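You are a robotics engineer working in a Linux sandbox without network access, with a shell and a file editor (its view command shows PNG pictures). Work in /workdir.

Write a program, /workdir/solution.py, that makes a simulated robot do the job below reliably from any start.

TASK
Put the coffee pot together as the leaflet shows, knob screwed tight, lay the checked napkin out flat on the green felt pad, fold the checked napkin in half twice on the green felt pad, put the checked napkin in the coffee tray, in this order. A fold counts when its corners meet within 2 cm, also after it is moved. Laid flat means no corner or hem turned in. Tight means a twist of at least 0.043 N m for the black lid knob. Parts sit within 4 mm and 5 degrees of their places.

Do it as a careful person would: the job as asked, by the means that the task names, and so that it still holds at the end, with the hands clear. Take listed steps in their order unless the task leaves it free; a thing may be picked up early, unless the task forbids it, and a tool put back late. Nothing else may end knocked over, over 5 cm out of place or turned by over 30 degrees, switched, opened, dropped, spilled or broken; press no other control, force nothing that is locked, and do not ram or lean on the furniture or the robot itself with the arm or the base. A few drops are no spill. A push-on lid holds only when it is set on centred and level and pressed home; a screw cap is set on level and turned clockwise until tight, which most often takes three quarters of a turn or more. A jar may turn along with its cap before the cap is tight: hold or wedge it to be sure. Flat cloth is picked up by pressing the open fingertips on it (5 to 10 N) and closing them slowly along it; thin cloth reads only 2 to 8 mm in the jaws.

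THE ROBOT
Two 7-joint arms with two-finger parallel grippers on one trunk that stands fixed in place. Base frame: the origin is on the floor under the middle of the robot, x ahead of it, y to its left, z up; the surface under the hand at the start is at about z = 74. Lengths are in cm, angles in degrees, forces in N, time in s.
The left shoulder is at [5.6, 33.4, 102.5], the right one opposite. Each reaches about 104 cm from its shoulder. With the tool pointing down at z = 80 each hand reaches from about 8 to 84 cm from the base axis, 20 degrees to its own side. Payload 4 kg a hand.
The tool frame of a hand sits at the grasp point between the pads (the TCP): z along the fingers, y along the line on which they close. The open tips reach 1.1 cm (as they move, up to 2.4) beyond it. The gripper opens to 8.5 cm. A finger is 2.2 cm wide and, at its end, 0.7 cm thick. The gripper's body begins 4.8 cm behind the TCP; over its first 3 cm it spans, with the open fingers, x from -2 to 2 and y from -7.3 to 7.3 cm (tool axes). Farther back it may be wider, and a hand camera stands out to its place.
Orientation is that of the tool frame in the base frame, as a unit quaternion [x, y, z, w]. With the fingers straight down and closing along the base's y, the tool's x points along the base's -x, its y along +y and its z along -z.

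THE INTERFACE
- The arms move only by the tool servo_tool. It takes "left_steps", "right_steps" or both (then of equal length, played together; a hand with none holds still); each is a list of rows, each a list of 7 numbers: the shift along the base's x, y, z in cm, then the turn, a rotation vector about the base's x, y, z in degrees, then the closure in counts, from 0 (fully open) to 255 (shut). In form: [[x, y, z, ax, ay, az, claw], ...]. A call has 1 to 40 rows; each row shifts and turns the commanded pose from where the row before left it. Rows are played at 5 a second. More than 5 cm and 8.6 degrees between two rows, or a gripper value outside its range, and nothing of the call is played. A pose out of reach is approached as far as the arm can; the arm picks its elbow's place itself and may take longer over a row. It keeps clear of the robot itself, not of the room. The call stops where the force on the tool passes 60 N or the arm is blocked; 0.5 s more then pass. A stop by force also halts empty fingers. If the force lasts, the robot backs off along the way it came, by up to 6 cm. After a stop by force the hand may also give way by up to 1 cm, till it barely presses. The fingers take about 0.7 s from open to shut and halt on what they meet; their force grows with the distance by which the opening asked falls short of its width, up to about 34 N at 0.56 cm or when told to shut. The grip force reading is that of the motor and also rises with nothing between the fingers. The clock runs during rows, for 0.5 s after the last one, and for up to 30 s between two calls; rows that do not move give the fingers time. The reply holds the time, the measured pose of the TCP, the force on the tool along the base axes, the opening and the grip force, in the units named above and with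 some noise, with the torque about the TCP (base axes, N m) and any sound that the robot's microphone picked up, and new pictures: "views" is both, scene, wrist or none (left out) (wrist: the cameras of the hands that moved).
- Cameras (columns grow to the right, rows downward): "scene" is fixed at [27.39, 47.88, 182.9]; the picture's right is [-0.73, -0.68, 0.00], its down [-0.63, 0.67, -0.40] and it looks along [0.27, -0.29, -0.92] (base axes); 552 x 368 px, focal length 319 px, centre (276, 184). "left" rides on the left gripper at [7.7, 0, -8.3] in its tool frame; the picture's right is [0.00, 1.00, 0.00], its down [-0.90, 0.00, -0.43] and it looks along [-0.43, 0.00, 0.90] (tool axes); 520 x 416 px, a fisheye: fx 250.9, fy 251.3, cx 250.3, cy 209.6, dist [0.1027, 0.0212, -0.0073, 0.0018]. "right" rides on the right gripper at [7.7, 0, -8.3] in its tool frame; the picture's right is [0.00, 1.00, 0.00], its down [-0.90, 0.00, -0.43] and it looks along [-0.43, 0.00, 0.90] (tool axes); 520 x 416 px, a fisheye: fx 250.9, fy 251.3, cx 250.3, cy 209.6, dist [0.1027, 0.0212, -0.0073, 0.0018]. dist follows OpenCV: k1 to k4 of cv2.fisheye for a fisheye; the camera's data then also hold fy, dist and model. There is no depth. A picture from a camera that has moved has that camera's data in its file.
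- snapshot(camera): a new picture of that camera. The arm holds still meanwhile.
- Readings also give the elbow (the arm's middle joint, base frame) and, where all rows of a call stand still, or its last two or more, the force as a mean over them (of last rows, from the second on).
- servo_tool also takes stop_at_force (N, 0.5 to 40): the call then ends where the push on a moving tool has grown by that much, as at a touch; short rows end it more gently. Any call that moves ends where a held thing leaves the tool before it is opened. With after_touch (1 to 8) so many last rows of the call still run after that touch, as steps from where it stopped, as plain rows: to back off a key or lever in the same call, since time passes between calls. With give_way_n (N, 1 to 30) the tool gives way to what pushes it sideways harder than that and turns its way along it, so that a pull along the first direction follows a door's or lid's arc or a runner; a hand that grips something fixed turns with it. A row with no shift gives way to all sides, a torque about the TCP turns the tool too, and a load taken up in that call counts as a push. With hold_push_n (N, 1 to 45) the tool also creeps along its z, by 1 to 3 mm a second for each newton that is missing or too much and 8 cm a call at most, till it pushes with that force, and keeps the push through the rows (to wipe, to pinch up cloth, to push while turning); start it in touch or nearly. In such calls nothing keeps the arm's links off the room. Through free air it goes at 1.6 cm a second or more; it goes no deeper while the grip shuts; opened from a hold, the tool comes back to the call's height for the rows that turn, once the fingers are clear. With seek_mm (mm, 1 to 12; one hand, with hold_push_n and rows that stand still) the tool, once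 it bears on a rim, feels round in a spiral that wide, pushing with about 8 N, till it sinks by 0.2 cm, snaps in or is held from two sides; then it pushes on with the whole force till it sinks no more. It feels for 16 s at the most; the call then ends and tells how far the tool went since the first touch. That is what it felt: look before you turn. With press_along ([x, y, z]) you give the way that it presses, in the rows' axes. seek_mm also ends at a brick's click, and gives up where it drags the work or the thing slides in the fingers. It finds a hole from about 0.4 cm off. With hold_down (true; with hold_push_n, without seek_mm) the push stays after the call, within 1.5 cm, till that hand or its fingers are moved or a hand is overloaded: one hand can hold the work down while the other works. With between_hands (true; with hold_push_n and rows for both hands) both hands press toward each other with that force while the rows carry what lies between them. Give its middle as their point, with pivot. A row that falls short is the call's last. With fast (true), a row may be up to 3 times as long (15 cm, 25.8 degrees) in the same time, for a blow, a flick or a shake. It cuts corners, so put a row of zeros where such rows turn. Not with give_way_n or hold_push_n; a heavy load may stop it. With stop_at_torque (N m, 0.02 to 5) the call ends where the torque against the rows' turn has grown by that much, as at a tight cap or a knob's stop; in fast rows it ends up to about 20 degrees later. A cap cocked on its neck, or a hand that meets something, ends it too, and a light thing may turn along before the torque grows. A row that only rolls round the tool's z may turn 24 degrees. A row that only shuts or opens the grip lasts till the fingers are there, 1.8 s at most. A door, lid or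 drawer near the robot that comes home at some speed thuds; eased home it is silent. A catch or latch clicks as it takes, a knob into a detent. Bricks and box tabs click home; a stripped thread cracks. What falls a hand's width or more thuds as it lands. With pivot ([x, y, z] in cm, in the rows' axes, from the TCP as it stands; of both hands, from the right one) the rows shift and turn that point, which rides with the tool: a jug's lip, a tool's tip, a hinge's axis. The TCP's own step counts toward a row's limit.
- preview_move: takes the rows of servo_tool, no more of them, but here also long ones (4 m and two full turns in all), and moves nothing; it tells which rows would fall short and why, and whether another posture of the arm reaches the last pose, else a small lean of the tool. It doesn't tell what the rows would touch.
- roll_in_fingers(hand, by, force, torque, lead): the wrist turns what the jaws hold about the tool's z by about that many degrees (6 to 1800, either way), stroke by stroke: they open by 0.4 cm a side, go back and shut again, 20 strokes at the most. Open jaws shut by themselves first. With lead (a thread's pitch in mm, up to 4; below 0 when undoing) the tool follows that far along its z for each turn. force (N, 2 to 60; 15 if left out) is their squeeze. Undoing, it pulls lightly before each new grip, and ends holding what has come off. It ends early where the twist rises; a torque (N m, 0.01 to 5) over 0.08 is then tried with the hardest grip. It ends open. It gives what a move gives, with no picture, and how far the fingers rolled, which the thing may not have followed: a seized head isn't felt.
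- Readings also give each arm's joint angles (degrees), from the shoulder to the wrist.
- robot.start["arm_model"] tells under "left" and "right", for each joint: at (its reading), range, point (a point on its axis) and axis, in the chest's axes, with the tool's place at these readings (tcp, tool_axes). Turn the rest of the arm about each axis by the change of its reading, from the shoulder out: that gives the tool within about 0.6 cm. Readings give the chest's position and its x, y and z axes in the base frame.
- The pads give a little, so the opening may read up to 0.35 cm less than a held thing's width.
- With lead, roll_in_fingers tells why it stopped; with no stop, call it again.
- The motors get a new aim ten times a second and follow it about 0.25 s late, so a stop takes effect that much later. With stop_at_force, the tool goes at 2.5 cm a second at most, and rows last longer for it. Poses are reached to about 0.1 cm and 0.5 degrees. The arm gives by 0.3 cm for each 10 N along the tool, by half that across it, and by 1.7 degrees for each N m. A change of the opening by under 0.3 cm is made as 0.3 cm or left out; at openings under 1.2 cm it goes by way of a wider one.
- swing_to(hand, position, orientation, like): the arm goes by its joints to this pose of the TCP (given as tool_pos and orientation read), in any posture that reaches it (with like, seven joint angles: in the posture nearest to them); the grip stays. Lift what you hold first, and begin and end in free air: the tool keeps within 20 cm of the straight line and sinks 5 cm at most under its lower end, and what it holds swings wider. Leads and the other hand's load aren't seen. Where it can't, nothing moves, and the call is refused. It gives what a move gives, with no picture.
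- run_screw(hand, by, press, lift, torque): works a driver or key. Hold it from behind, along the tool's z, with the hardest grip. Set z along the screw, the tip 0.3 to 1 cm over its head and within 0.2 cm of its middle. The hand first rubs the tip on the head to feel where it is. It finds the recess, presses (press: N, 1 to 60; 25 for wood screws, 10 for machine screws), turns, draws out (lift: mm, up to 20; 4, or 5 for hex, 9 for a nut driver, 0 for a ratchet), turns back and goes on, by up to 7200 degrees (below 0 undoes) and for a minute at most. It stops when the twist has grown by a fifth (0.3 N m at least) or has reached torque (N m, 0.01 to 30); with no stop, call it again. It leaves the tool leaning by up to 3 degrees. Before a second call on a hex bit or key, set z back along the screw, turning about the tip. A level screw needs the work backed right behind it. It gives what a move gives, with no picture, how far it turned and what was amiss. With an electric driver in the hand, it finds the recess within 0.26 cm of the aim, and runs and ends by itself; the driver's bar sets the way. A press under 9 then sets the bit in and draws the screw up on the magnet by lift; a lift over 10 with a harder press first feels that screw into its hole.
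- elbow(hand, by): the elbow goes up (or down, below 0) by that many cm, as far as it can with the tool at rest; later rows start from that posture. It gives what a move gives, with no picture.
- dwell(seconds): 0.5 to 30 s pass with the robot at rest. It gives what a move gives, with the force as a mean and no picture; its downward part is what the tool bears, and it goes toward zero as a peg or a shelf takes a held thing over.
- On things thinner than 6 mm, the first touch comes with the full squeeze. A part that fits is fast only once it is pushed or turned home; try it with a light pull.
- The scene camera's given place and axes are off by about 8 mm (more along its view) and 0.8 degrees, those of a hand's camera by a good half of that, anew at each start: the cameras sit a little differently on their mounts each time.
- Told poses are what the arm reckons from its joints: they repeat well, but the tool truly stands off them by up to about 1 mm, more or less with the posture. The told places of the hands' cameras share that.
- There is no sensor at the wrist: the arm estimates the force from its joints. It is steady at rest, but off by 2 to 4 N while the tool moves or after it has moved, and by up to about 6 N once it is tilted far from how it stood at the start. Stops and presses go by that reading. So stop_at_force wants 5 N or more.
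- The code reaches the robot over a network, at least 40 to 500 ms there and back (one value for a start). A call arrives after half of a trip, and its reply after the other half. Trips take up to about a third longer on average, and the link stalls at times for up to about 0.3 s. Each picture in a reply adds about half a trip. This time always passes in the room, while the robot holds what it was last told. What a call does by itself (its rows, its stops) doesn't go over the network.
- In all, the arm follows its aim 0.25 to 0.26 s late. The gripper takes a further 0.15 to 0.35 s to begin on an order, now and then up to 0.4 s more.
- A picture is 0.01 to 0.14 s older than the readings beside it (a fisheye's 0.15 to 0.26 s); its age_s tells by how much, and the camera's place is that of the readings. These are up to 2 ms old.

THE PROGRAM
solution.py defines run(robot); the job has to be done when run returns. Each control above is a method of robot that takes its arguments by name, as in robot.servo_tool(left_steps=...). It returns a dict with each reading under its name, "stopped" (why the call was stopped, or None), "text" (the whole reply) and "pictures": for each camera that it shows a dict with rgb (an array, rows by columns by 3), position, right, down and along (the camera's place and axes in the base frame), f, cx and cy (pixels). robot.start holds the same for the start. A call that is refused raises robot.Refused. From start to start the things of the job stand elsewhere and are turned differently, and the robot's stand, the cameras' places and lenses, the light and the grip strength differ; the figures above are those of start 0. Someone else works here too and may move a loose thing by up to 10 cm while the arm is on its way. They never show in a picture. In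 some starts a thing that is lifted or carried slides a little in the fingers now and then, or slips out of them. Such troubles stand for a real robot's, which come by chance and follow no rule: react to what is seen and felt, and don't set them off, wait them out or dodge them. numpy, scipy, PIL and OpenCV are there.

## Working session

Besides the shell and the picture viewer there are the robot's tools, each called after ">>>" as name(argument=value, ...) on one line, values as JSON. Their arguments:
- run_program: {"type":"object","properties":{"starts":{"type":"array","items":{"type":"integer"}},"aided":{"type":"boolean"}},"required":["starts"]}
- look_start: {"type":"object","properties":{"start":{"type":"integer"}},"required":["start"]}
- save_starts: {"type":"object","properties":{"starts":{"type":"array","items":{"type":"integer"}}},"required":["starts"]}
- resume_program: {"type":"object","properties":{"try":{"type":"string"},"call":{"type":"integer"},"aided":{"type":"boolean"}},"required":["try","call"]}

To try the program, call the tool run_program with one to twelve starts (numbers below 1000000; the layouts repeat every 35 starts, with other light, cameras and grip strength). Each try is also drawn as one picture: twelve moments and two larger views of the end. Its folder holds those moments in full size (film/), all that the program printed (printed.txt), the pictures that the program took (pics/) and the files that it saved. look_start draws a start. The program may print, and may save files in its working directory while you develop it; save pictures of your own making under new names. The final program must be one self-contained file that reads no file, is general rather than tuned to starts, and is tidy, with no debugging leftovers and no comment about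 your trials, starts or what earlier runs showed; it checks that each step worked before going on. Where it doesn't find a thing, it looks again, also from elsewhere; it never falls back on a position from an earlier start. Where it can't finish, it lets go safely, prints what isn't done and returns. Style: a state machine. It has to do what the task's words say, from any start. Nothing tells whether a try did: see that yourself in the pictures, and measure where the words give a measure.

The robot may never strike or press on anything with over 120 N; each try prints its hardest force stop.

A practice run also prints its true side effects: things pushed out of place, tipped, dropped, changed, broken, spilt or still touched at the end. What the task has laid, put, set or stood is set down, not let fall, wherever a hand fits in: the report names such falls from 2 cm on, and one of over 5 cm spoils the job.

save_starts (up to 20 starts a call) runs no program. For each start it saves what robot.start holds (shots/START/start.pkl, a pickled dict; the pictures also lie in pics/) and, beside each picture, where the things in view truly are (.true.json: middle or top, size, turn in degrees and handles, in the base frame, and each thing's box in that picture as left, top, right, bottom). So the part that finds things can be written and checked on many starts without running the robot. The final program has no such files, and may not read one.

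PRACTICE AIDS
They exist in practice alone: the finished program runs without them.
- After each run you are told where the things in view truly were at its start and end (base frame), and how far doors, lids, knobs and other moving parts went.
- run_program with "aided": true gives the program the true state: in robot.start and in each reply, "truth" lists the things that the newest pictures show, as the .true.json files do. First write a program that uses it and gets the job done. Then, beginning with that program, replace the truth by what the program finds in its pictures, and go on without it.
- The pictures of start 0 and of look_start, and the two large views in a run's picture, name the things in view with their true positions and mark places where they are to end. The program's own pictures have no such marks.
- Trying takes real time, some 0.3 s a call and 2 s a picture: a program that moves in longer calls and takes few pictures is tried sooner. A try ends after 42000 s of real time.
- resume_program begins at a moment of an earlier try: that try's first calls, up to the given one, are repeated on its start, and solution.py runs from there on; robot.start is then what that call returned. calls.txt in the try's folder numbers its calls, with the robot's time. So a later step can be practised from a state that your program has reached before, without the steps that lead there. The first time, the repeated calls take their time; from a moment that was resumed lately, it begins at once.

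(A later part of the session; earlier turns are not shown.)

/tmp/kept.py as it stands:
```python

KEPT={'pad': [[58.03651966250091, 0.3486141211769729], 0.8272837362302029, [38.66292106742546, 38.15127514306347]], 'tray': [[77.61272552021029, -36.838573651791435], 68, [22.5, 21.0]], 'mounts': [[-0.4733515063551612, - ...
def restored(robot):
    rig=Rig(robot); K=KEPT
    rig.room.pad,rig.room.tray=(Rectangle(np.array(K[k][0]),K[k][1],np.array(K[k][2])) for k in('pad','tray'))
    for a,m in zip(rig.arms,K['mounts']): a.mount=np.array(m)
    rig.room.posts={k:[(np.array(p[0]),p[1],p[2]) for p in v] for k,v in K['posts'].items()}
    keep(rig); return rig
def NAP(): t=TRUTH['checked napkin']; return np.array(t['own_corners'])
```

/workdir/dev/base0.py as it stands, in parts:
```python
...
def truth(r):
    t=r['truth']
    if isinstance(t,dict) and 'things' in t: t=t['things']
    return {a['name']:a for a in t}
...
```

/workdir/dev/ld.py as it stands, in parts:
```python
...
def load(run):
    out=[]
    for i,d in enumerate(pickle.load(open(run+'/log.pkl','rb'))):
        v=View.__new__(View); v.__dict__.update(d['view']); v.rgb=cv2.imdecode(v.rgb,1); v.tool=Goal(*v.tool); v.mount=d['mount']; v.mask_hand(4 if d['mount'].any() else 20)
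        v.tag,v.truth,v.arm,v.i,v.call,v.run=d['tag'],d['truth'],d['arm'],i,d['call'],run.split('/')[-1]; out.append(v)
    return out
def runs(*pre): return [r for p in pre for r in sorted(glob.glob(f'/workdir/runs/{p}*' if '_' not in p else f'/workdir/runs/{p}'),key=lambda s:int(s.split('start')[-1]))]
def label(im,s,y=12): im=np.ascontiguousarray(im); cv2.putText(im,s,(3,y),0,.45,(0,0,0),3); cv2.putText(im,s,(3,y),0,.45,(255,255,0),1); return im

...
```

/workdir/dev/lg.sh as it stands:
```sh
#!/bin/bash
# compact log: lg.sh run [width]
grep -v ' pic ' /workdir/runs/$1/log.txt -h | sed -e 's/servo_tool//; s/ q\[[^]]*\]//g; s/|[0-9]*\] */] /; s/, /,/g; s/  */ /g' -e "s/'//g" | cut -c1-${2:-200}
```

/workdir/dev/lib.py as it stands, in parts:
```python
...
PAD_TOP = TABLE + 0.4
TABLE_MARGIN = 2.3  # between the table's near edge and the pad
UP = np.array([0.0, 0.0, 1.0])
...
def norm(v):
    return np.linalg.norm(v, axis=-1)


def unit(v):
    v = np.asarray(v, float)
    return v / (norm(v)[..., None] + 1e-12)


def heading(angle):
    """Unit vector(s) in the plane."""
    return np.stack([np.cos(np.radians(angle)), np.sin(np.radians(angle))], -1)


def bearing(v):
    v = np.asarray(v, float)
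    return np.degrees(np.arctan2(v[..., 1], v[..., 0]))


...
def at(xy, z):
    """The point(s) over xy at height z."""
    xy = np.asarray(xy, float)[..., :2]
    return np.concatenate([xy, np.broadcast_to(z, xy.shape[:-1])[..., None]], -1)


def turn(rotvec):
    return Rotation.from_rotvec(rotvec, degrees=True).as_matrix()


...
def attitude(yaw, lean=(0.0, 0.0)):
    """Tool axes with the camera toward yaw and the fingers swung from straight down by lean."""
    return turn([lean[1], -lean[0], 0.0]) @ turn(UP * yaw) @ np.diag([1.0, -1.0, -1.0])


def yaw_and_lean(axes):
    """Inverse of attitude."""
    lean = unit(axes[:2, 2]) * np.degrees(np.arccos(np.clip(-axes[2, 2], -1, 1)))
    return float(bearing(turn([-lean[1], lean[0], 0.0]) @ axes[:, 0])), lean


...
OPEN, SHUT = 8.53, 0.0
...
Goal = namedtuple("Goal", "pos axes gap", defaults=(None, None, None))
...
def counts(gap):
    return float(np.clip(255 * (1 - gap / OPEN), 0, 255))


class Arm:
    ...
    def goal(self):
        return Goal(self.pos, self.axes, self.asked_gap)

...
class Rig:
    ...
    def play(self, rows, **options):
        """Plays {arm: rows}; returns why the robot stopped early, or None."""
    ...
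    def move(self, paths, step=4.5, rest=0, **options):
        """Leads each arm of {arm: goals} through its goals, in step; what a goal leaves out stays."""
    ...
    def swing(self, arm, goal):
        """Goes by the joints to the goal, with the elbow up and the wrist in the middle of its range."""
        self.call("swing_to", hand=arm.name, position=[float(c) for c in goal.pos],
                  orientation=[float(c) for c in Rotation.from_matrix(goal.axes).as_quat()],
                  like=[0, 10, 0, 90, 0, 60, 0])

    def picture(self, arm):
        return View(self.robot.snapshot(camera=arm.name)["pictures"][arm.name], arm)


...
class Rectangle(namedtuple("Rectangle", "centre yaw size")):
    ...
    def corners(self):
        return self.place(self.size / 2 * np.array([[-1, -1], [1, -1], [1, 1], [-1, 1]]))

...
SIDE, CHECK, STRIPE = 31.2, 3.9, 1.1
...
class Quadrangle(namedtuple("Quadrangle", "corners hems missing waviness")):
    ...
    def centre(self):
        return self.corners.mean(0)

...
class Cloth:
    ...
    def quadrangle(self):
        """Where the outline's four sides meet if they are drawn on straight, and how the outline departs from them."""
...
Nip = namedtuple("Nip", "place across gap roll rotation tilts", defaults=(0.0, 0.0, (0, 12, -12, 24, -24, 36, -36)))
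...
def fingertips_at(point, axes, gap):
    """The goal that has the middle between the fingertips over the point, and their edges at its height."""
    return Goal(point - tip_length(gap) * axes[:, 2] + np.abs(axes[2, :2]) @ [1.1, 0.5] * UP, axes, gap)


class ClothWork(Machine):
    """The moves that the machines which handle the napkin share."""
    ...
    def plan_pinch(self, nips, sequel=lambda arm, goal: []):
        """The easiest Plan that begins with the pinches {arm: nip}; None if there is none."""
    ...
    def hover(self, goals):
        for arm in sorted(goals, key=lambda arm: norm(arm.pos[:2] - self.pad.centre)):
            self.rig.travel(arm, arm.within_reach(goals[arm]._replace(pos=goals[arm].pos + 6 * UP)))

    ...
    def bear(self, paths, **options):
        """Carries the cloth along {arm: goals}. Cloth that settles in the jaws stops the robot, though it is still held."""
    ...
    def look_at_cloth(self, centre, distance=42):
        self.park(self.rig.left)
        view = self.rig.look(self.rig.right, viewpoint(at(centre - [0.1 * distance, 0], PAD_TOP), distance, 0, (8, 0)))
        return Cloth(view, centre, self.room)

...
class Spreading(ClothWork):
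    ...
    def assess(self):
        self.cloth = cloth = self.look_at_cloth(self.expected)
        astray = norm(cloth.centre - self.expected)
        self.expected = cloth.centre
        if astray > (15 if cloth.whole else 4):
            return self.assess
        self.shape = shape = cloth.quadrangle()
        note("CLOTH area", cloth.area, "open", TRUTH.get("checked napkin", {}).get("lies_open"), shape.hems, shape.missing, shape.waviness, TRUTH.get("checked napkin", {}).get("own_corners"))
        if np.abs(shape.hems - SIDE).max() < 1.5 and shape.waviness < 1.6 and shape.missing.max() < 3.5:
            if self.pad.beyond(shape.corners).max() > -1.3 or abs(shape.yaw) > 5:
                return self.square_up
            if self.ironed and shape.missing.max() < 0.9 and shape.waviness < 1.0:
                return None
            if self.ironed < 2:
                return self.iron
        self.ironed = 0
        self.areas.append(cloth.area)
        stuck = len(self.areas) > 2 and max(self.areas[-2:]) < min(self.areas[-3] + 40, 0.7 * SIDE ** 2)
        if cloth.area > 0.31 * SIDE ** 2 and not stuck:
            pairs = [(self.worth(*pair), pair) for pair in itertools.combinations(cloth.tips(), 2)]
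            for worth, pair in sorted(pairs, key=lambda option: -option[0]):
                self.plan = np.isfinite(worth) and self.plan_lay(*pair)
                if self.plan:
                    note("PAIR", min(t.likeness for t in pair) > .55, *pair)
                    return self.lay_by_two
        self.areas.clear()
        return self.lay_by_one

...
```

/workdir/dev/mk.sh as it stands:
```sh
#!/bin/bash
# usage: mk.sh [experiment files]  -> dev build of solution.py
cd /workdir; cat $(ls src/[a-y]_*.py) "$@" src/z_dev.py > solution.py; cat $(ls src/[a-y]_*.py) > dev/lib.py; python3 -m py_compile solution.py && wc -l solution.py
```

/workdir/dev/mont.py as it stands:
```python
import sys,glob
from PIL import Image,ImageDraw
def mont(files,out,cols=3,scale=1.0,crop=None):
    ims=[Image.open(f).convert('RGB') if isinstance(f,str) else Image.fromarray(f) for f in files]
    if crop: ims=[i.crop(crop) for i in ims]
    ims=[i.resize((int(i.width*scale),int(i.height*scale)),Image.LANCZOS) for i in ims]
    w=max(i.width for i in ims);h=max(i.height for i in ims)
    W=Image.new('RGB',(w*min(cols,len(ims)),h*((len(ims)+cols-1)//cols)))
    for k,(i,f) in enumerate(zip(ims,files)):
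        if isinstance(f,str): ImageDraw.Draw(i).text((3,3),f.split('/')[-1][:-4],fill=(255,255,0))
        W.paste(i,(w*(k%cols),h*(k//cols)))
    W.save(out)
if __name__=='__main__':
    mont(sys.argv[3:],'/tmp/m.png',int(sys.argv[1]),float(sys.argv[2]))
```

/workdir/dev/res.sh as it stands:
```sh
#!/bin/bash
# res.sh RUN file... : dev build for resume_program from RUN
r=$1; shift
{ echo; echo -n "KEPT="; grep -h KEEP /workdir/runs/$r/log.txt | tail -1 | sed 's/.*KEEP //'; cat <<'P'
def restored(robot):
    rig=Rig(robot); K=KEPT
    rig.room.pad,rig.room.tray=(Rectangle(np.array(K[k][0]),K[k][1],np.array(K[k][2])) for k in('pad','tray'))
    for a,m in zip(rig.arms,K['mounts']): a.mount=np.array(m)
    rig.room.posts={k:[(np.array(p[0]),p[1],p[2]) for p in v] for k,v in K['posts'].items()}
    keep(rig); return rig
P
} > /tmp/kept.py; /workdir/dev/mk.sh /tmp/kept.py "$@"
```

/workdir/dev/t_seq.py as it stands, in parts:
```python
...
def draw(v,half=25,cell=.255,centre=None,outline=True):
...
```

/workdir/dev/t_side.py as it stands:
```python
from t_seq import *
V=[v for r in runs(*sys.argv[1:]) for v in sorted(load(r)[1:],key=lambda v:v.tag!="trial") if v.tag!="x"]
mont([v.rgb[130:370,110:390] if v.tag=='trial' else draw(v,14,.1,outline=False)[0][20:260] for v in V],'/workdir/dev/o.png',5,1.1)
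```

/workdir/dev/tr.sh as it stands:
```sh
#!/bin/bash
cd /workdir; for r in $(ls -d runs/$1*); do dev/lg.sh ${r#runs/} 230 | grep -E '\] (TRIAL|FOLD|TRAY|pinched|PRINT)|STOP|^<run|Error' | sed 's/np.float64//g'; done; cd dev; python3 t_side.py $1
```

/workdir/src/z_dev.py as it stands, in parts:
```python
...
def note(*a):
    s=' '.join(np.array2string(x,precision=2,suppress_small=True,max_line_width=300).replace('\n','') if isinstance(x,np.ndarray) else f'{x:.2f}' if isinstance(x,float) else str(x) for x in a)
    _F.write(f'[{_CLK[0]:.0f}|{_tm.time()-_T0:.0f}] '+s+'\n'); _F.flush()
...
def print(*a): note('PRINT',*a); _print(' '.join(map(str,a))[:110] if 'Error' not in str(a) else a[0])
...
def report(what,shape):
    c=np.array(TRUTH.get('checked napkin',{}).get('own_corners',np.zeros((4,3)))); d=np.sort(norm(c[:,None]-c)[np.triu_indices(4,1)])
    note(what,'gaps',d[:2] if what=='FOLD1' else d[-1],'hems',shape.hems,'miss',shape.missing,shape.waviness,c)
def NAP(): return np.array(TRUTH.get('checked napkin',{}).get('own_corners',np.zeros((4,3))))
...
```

View /workdir/dev/o.png

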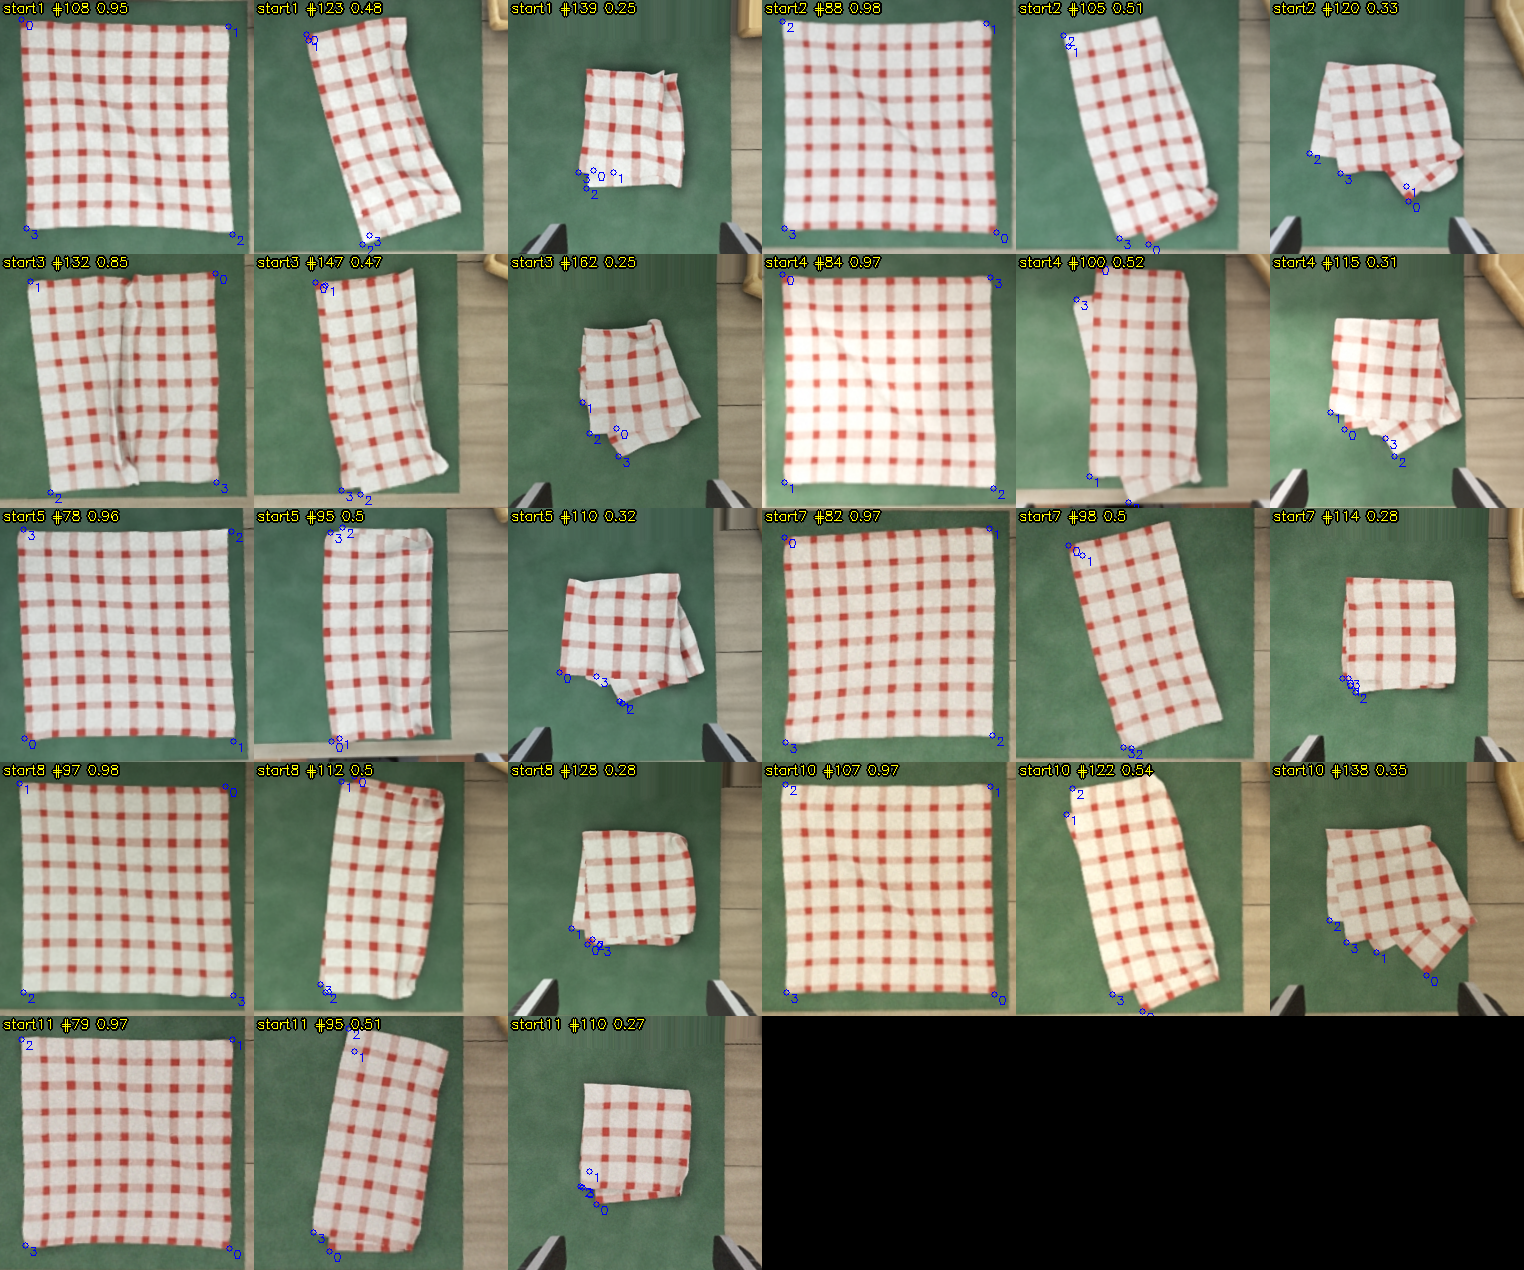

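```bash
cd /workdir; for n in 5 7 11 6; do echo "== $n"; dev/lg.sh 050_start$n 260 | grep -E '\] (CLOTH|STATE (lay|iron|squ|tow)|pinched|STRETCH)' | sed 's/np.float64//g; s/array//g; s/CLOTH area//'; done; tail -1 runs/050_start{0,5,11}/log.txt; tail -1 runs/049*/log.txt; head -3 runs/049*/log.txt | cut -c1-80
```

```text
== 5
[56]  240.30 open 0.24 [ 4.77 26.76 10.19 21.12] [1.75 4.58 1.5 0.71] 6.60 [[49.5,-11.1,74.5],[47.5,-18.6,75.4],[66.1,-27.6,74.1],[58.1,-14.6,75.8]]
[56] STATE lay_by_one 1
[66] pinched [0.2]
[80]  454.72 open 0.44 [16.68 33.5 21.94 17.69] [2.16 0.75 1.75 1.6 ] 4.14 [[51.0,4.5,74.5],[67.5,-9.2,74.8],[57.2,-6.9,74.7],[56.5,18.9,77.6]]
[80] STATE lay_by_two 1
[100] pinched [0.24,0.2]
[109] STRETCH 25.03 [ 0.1 -3.2 -1.2] [ 0.7 3.5 -0.4]
[129]  978.52 open 0.96 [29.47 30.99 31.15 31.07] [0.34 1.37 1.99 0.39] 0.46 [[78.2,18.6,76.4],[79.2,-7.5,76.8],[50.9,-12.3,74.5],[48.3,18.8,74.5]]
[129] STATE lay_by_two 2
[151] pinched [0.16,0.16]
[158] STRETCH 29.43 [-1.6 -4. -2. ] [-1.2 3.1 -0.6]
[176]  1000.51 open 0.98 [30.9 30.88 30.58 31.58] [1.11 0.6 0.58 0.49] 0.33 [[47.2,19.1,74.5],[48.8,-11.1,75.2],[78.6,-10.4,75.8],[77.2,19.2,75.3]]
[176] STATE iron 1
[214]  987.19 open 0.98 [30.82 31.29 30.81 31.03] [0.51 0.08 0.38 0.1 ] 0.54 [[45.9,18.4,74.5],[47.1,-12.5,75.0],[77.9,-11.0,75.4],[77.0,19.7,75.5]]
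[214] STATE square_up 1
[230]  983.20 open 0.96 [30.86 31.18 30.6 31.07] [0.46 0.11 0.49 0.04] 0.58 [[47.4,19.4,74.5],[47.2,-11.6,75.1],[78.1,-11.2,75.4],[78.3,19.3,75.5]]
[265] pinched [0.2,0.16]
[318] pinched [0.2,0.28]
[341] STATE tow 1
[360] pinched [0.16]
== 7
[57]  201.40 open 0.20 [19.13 18.23 15.77 14.65] [5.73 3.34 1.19 0.59] 6.88 [[41.9,-8.6,74.1],[40.3,-19.7,74.1],[50.7,-18.5,80.0],[50.6,-11.0,74.1]]
[57] STATE lay_by_one 1
[67] pinched [0.0]
[79]  210.19 open 0.22 [16.91 18.13 17.02 8.85] [0.15 1.5 2.78 0.59] 1.67 [[40.6,-8.4,74.1],[39.8,-19.9,74.1],[49.8,-17.9,79.5],[51.6,-9.2,74.1]]
[79] STATE lay_by_one 2
[95] pinched [0.32]
[109]  363.10 open 0.34 [17.72 31.95 2.99 18.42] [0.41 0.04 0.68 0.22] 4.49 [[47.7,16.9,74.5],[61.2,1.0,74.5],[53.0,18.0,74.5],[48.6,32.2,74.5]]
[109] STATE lay_by_two 1
[125] pinched [0.2,0.2]
[135] STRETCH 26.82 [ 1.2 -2.7 -1.1] [-1.4 4.3 3.5]
[154]  675.02 open 0.65 [27.96 29.98 31.27 30.74] [ 1.43 11.5 3. 0.35] 10.20 [[47.6,19.7,75.3],[59.7,-8.4,74.1],[70.2,7.5,76.1],[75.0,27.4,75.5]]
[154] STATE lay_by_two 2
[178] pinched [0.16,0.2]
[186] STRETCH 27.83 [ 0.8 -2.8 -2.1] [-1.3 3.7 3.3]
[204]  1014.01 open 0.99 [31.37 31.68 31.38 31.41] [0.11 1.35 0.86 1.26] 0.48 [[73.5,29.8,74.5],[72.3,0.9,76.1],[43.0,-1.4,74.6],[43.2,29.1,75.2]]
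[204] STATE iron 1
[242]  985.43 open 0.97 [31.02 31.46 30.55 30.6 ] [0.09 0.7 0.56 0.09] 0.64 [[73.2,29.7,74.5],[74.1,-0.5,75.8],[43.5,-1.4,74.5],[42.6,29.5,75.0]]
[283] pinched [0.2,0.2]
[329] pinched [0.24,0.28]
[352] STATE tow 1
[372] pinched [0.0]
[383] STATE tow 2
[406] pinched [0.2]
== 11
[61]  191.99 open 0.20 [19.95 15.42 15.67 6.77] [0.3 2.21 0.94 1.03] 1.73 [[46.1,-30.7,74.1],[40.6,-36.5,74.1],[53.1,-41.2,78.1],[56.5,-35.7,74.7]]
[61] STATE lay_by_one 1
[72] pinched [0.16]
[87]  463.68 open 0.44 [ 9.86 30.55 20.35 45.26] [ 8.88 0.3 0.91 12.52] 8.60 [[64.1,-14.7,74.5],[59.0,-17.1,74.5],[52.0,-13.1,74.8],[57.9,13.2,75.8]]
[87] STATE lay_by_two 1
[101] pinched [0.16,0.2]
[109] STRETCH 31.56 [-1. -5.7 -1.7] [-2.1 3.2 0.5]
[130]  772.31 open 0.76 [30.15 31.59 30.89 30.36] [ 0.74 10.51 1.6 0.32] 8.67 [[64.6,-17.2,74.5],[56.3,-26.8,74.1],[46.3,2.3,74.5],[74.7,10.1,76.7]]
[130] STATE lay_by_two 2
[150] pinched [0.16,0.2]
[157] STRETCH 27.10 [-1.1 -5.2 -0.2] [-2.3 3.1 -0.9]
[177]  988.33 open 0.96 [30.55 31.41 31.36 30.67] [0.03 3.04 0.9 0.92] 0.40 [[43.3,-22.3,74.5],[70.4,-17.9,75.5],[72.9,9.0,74.7],[42.8,7.9,74.5]]
[177] STATE iron 1
[216]  992.14 open 0.98 [31.35 31.27 31.32 31.18] [0.27 0.35 0.47 0.65] 0.83 [[40.5,-23.3,74.5],[71.5,-21.7,76.6],[71.3,8.7,74.9],[40.7,7.4,74.5]]
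[216] STATE square_up 1
[235]  991.75 open 0.97 [30.88 31.62 31.4 31.08] [0.34 0.26 0.41 0.63] 0.79 [[42.0,-21.5,74.5],[72.6,-21.1,76.5],[73.3,9.6,74.9],[42.5,9.1,74.5]]
[274] pinched [0.2,0.2]
[325] pinched [0.4,0.32]
[350] STATE tow 1
[374] pinched [0.0]
[387] STATE tow 2
[412] pinched [0.16]
== 6
[57]  191.59 open 0.19 [ 8.26 14.79 12.3 20.49] [1.22 1.53 0.84 1.36] 1.41 [[44.6,-15.5,74.1],[42.4,-24.4,76.1],[49.9,-27.5,78.4],[50.7,-18.9,75.2]]
[57] STATE lay_by_one 1
[67] pinched [0.31]
[82]  296.21 open 0.28 [15.25 25.75 15.29 32.74] [1.49 0.51 9.02 4.08] 7.20 [[55.4,20.5,74.5],[55.5,0.7,74.5],[54.5,-3.3,74.5],[50.5,0.5,74.5]]
[82] STATE lay_by_one 2
[97] pinched [0.25]
[114]  340.29 open 0.32 [15.55 26.71 15.82 28.11] [0.44 0.73 9.75 2.21] 7.09 [[55.3,20.2,77.5],[61.3,0.1,74.5],[56.6,-1.8,74.5],[53.9,0.3,74.5]]
[114] STATE lay_by_two 1
[133] pinched [0.19,0.19]
[140] STRETCH 20.71 [-1.4 -1.9 0. ] [-0.8 2.3 -0.8]
[159]  812.36 open 0.78 [28.28 26.7 27.81 26.57] [0.24 1.49 0.16 0.24] 2.38 [[72.2,15.8,77.1],[67.3,-8.5,74.5],[43.8,-3.5,74.6],[45.8,18.2,74.5]]
[159] STATE lay_by_two 2
[177] pinched [0.15,0.19]
[184] STRETCH 23.87 [-1.8 -2.7 -1.1] [-0.9 2.3 0.5]
[202]  907.99 open 0.89 [30.04 30.42 30.75 31.45] [0.65 3.18 1.29 0.34] 4.82 [[42.6,18.4,74.5],[44.0,-12.5,74.9],[73.6,-7.5,74.5],[71.8,16.2,75.6]]
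[202] STATE lay_by_two 3
[217] pinched [0.15,0.15]
[225] STRETCH 27.07 [-1.4 -1.8 0.3] [-2.1 1.7 -2.2]
[242]  989.24 open 0.96 [31.16 27.13 31.32 31.4 ] [0.35 0.06 1.51 0.37] 1.94 [[42.9,19.5,74.5],[42.2,-11.7,74.9],[72.0,-6.7,74.5],[72.4,16.6,75.2]]
[242] STATE lay_by_two 4
[263] pinched [0.0,0.15]
[282]  993.51 open 0.95 [31.12 27.41 31.26 31.56] [0.48 0.17 1.47 0.92] 2.15 [[42.4,18.8,74.5],[41.9,-11.9,75.4],[71.4,-7.2,74.5],[71.5,16.3,75.2]]
[282] STATE lay_by_two 5
[302] pinched [0.15,0.0]
[319]  982.39 open 0.96 [30.99 27.59 31.01 30.85] [0.63 0.35 1.69 0.74] 1.56 [[43.0,19.6,74.5],[42.4,-10.4,75.4],[72.1,-6.9,74.5],[71.2,17.0,75.3]]
[319] STATE lay_by_two 6
[336] pinched [0.15,0.15]
[344] STRETCH 28.75 [-0.6 -2.2 -0.9] [-0.1 1.9 -0.2]
[361]  1001.52 open 0.96 [31.16 30.62 30.58 31.58] [0.2 0.76 0.26 1.19] 0.47 [[73.4,20.1,76.1],[73.7,-8.8,74.5],[42.3,-10.1,75.0],[43.5,20.3,74.5]]
[361] STATE iron 1
[399]  984.74 open 0.95 [31.59 31.56 30.55 30.94] [0.15 0.74 0.1 1.32] 0.86 [[70.8,21.3,75.3],[71.8,-9.6,74.5],[40.3,-9.6,74.9],[42.1,19.8,74.5]]
[399] STATE iron 2
[436]  974.12 open 0.94 [30.83 31.59 31.39 30.5 ] [0.25 0.06 0.52 1.28] 0.70 [[71.0,20.5,74.9],[70.6,-10.9,74.5],[39.6,-11.3,75.0],[41.3,17.8,74.5]]
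[436] STATE square_up 1
[454]  972.92 open 0.94 [31.37 31.69 30.23 31.06] [0.26 0.2 0.53 1.24] 0.88 [[73.3,20.3,74.7],[73.0,-10.9,74.5],[41.6,-11.1,75.1],[44.4,18.5,74.5]]
[454] STATE lay_by_two 7
[471] pinched [0.19,0.15]
[479] STRETCH 30.95 [-1.4 -2.3 -2.1] [-1.3 3. -1.6]
[499|380] end
[0|1] KEEP {'pad': [[58.03651966250091, 0.3486141211769729], 0.8272837362302029,
[405|2]    #1 servo_tool  |r [51.53, 0.37, 106.86] F[-1.0, -0.9, 0.9] T0.05 g8.5
[405|4]    #2 pic 0 right look<look_at_cloth<run<runtail: option used in invalid context -- 1
```

```bash
cd /workdir; ls runs | tr '\n' ' '; cd dev; python3 - <<'E'
from ld import *
V=load('/workdir/runs/050_start11')
print(V[-8].truth['checked napkin'])
E
```

```text
002_start0 003_start0 004_start0 005_start0 006_start0 007_start0 008_start3 008_start6 008_start9 009_start6 010_start6 011_start6 012_start6 013_start6 014_start6 015_start0 015_start2 016_start2 017_start2 018_start2 019_start1 019_start11 019_start13 019_start15 019_start16 019_start17 019_start19 019_start3 019_start4 019_start5 019_start7 019_start8 020_start0 020_start13 020_start2 021_start0 021_start1 021_start13 021_start15 021_start17 021_start2 021_start4 021_start8 022_start1 022_start10 022_start11 022_start12 022_start14 022_start16 022_start3 022_start4 022_start5 022_start7 022_start8 022_start9 023_start1 023_start13 023_start17 023_start3 023_start4 023_start5 023_start7 023_start8 024_start0 024_start13 024_start16 024_start17 024_start3 024_start4 024_start5 024_start7 025_start3 026_start3 027_start3 028_start3 029_start3 030_start3 031_start3 032_start3 033_start3 034_start3 035_start3 036_start3 037_start3 038_start3 039_start3 040_start3 041_start3 042_start3 043_start3 044_start3 045_start3 046_start3 047_start3 048_start3 049_start3 050_start0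 050_start1 050_start10 050_start11 050_start2 050_start3 050_start4 050_start5 050_start6 050_start7 050_start8 050_start9 {'name': 'checked napkin', 'centre': [58.4, -10.4, 74.8], 'corners': [[49.3, -4.7, 75.0], [50.6, -17.4, 74.5], [66.2, -18.5, 74.4], [66.9, -3.0, 75.4]], 'top_z': 77.2, 'own_corners': [[49.3, -4.7, 75.0], [54.1, -3.7, 75.0], [51.9, -2.4, 74.9], [51.8, -2.7, 74.9]], 'lies_open': 0.27}
```

```bash
cd /workdir; for n in 0 5 11; do tail -n1 runs/050_start$n/log.txt; done; cd dev; cat > t_tip.py <<'E'
from t_seq import *
ims=[]
for r in runs('050'):
    V=[v for v in load(r) if 'look_at_cloth' in v.tag and 'fold_once' in v.tag][:1]
    for v in V:
        for k,c in enumerate(v.truth['checked napkin']['own_corners']):
            if c[2]>74.95:
                im=draw(v,6,.05,centre=np.array(c[:2])+2*unit(np.array(v.truth['checked napkin']['centre'][:2])-c[:2]),outline=False)[0]
                ims.append(label(im,f'c{k} z{c[2]}',28))
mont(ims,'/workdir/dev/o.png',5,1)
E
python3 t_tip.py
```

```text
[545|1677] end
[384|1262] end
[438|1464] end
```

View /workdir/dev/o.png

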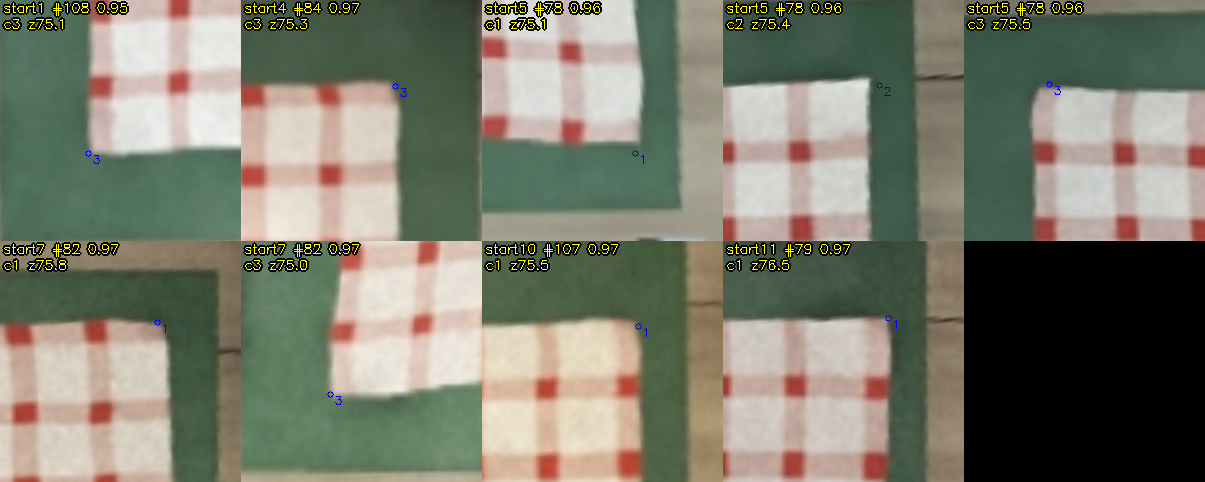

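```bash
cd /workdir; cat > dev/xc.py <<'E'


def slide(M,gaps,push,still={},rate=0.35):
    """gaps {arm:gap}; still {arm: unit xy direction toward the finger that stays}"""
    n=int(max(abs(a.gap-g) for a,g in gaps.items())/rate)+1
    rows={}
    for a,g in gaps.items():
        d=-(g-a.gap)/2/n*np.asarray(still.get(a,[0,0]),float); gs=np.linspace(a.gap if a.gap>.8 else 0,g,n+1)
        rows[a]=[[0,0,-0.001*k,0,0,0,counts(gs[0])] for k in(0,1,1)]+[[float(d[0])*(k>0),float(d[1])*(k>0),-0.001,0,0,0,counts(gs[min(k+1,n)])] for k in range(n+1)]+[[0,0,-0.001,0,0,0,counts(g)]]
    return M.rig.play(rows,hold_push_n=push)
def both(rig,what):
    rig.tag='trial'
    for a in rig.arms: rig.picture(a)
    rig.tag=None; note('TRIAL',what,[a.gap for a in rig.arms],NAP())
E
cat > dev/x1.py <<'E'


def run(robot):
    rig=restored(robot); M=ClothWork(rig); L,R=rig.arms
    s=M.look_at_cloth(M.pad.centre).quadrangle(); report('FLAT',s)
    a,g,b=1.2,3.6,1.6; X=np.array([1.,0])
    G={arm:fingertips_at(at(s.corners[k]+[a+g/2,-arm.side*b],PAD_TOP+.05),attitude(90*arm.side),g) for arm,k in((L,3),(R,0))}
    M.hover(G)
    for mode in('unpinch','drop'):
        rig.move({arm:[x._replace(pos=x.pos+UP),x] for arm,x in G.items()})
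        slide(M,{L:0,R:0},7,{L:X,R:X}); both(rig,'shut')
        H={arm:fingertips_at(at(x.pos[:2]+g/2*X,PAD_TOP+.2),x.axes,SHUT) for arm,x in G.items()}
        rig.move({arm:[Goal(x.pos+4*UP)] for arm,x in H.items()},step=1.5,rest=3); both(rig,'up')
        rig.move({arm:[x] for arm,x in H.items()},step=1); both(rig,'down')
        if mode=='unpinch': slide(M,{L:g+.5,R:g+.5},6,{L:X,R:X})
        else: rig.move({arm:[fingertips_at(at(x.pos,PAD_TOP+.7),x.axes,6)] for arm,x in H.items()},rest=4)
        both(rig,mode)
        rig.move({arm:[Goal(x.pos+3*UP,None,g)] for arm,x in G.items()} if 0 else {arm:[Goal(arm.pos+3*UP)] for arm in G},step=1.5,rest=3); both(rig,'off')
E
cat > dev/t_b.py <<'E'
from t_seq import *
V=[v for r in runs(*sys.argv[1:]) for v in load(r)]
T=[v for a in('left','right') for v in V if v.tag=='trial' and v.arm==a]
mont([label(v.rgb[170:370,120:380].copy(),f'{v.arm} {v.call}') for v in T]+[draw(v,18,.138,outline=False)[0][30:230,:260] for v in V[1:] if 'look_at_cloth' in v.tag],'/workdir/dev/o.png',5,1.15)
E
sed -i 's/t_side.py/t_b.py/' dev/tr.sh; dev/res.sh 027_start3 dev/xc.py dev/x1.py
```

```text
1758 solution.py
```

>>> resume_program(try="027_start3", call=121, aided=true)

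```text
start 3: the program ran to its end; ended at 409 s after 36 calls; force stops 0; side effects: none; picture: runs/051_start3/film.png
truly, at the start (base frame, cm): blue enamel pot middle [65.5, 25.6, 80.0], turned 5.0 degrees; filter chamber middle [74.2, 49.6, 78.0], turned -169.0 degrees; coffee tamper middle [51.0, 38.2, 76.7], turned -113.0 degrees; water sieve middle [55.7, 50.9, 74.9], turned -74.0 degrees; enamel lid middle [47.4, 23.9, 75.5], turned 102.0 degrees; black lid knob middle [43.2, 39.4, 75.1], turned 148.0 degrees; checked napkin middle [47.8, -29.4, 75.9], its own corners [[45.2, -19.9, 74.1], [38.5, -26.3, 74.2], [52.6, -30.5, 77.5], [50.9, -24.6, 74.7]], 19% lying open; green felt pad top [58.0, 0.3, 74.4], turned -90.0 degrees; coffee tray top [77.7, -37.0, 74.5], turned -113.0 degrees; coffee tray middle [77.7, -37.0, 75.5], turned -113.0 degrees
truly, at the end (base frame, cm): blue enamel pot middle [65.5, 25.6, 80.0], turned 5.0 degrees; filter chamber middle [74.2, 49.6, 78.0], turned -169.0 degrees; coffee tamper middle [51.0, 38.2, 76.7], turned -113.0 degrees; water sieve middle [55.7, 50.9, 74.9], turned -74.0 degrees; enamel lid middle [47.4, 23.9, 75.5], turned 102.0 degrees; black lid knob middle [43.2, 39.4, 75.1], turned 148.0 degrees; checked napkin middle [59.5, -0.1, 74.6], its own corners [[44.7, -15.3, 74.5], [74.2, -16.3, 74.5], [75.2, 15.1, 74.5], [47.4, 14.5, 74.5]], 94% lying open; coffee tray top [77.7, -37.0, 74.5], turned -113.0 degrees; coffee tray middle [77.7, -37.0, 75.5], turned -113.0 degrees; leaflet middle [90.1, 15.5, 87.3], turned -85.0 degrees
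```

```bash
cd /workdir; dev/lg.sh 051_start3 250 | grep FLAT; dev/tr.sh 051; tail -n1 runs/051*/log.txt
```

```text
[364] FLAT gaps 44.71 hems [31.28 31.16 30.98 31.36] miss [0.15 0.17 0.41 0.44] 0.49 [[ 43.2 -15.6 74.5] [ 74.6 -16.1 74.5] [ 75.7 15.1 74.5] [ 44.6 15.9 74.5]]
[378] TRIAL shut [0.2,0.2] [[ 46.9 -15.6 74.4] [ 74.3 -16.3 74.5] [ 75.3 15.3 74.5] [ 47.7 15.6 74.5]]
[381] TRIAL up [0.2,0.2] [[ 47.4 -15.7 76.6] [ 74.3 -16.3 74.5] [ 75.3 15.1 74.5] [ 49.3 15.7 76.5]]
[383] TRIAL down [0.2,0.2] [[ 46.6 -15.6 74.4] [ 74.3 -16.3 74.5] [ 75.3 15.1 74.5] [ 47.9 15.6 74.5]]
[388] TRIAL unpinch [4.17,4.11] [[ 43.5 -15.6 74.4] [ 74.3 -16.3 74.5] [ 75.3 15.1 74.5] [ 44.3 15.7 74.5]]
[391] TRIAL off [4.11,4.08] [[ 43.3 -15.5 74.5] [ 74.3 -16.3 74.5] [ 75.3 15.1 74.5] [ 44.2 15.8 74.5]]
[398] TRIAL shut [0.2,0.2] [[ 46.7 -15.5 74.4] [ 74.2 -16.3 74.5] [ 75.2 15.2 74.5] [ 47.8 15.7 74.5]]
[400] TRIAL up [0.2,0.2] [[ 47.7 -15.6 76.7] [ 74.2 -16.3 74.5] [ 75.2 15.1 74.5] [ 49.3 15.8 76.7]]
[403] TRIAL down [0.2,0.2] [[ 46.8 -15.3 74.5] [ 74.2 -16.3 74.5] [ 75.2 15.1 74.5] [ 49.2 14.6 74.4]]
[405] TRIAL drop [6.0,5.97] [[ 45.7 -15.7 74.5] [ 74.2 -16.3 74.5] [ 75.2 15.1 74.5] [ 48. 14.4 74.4]]
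[408] TRIAL off [6.0,5.97] [[ 44.7 -15.3 74.5] [ 74.2 -16.3 74.5] [ 75.2 15.1 74.5] [ 47.4 14.5 74.5]]
[408|157] end
```

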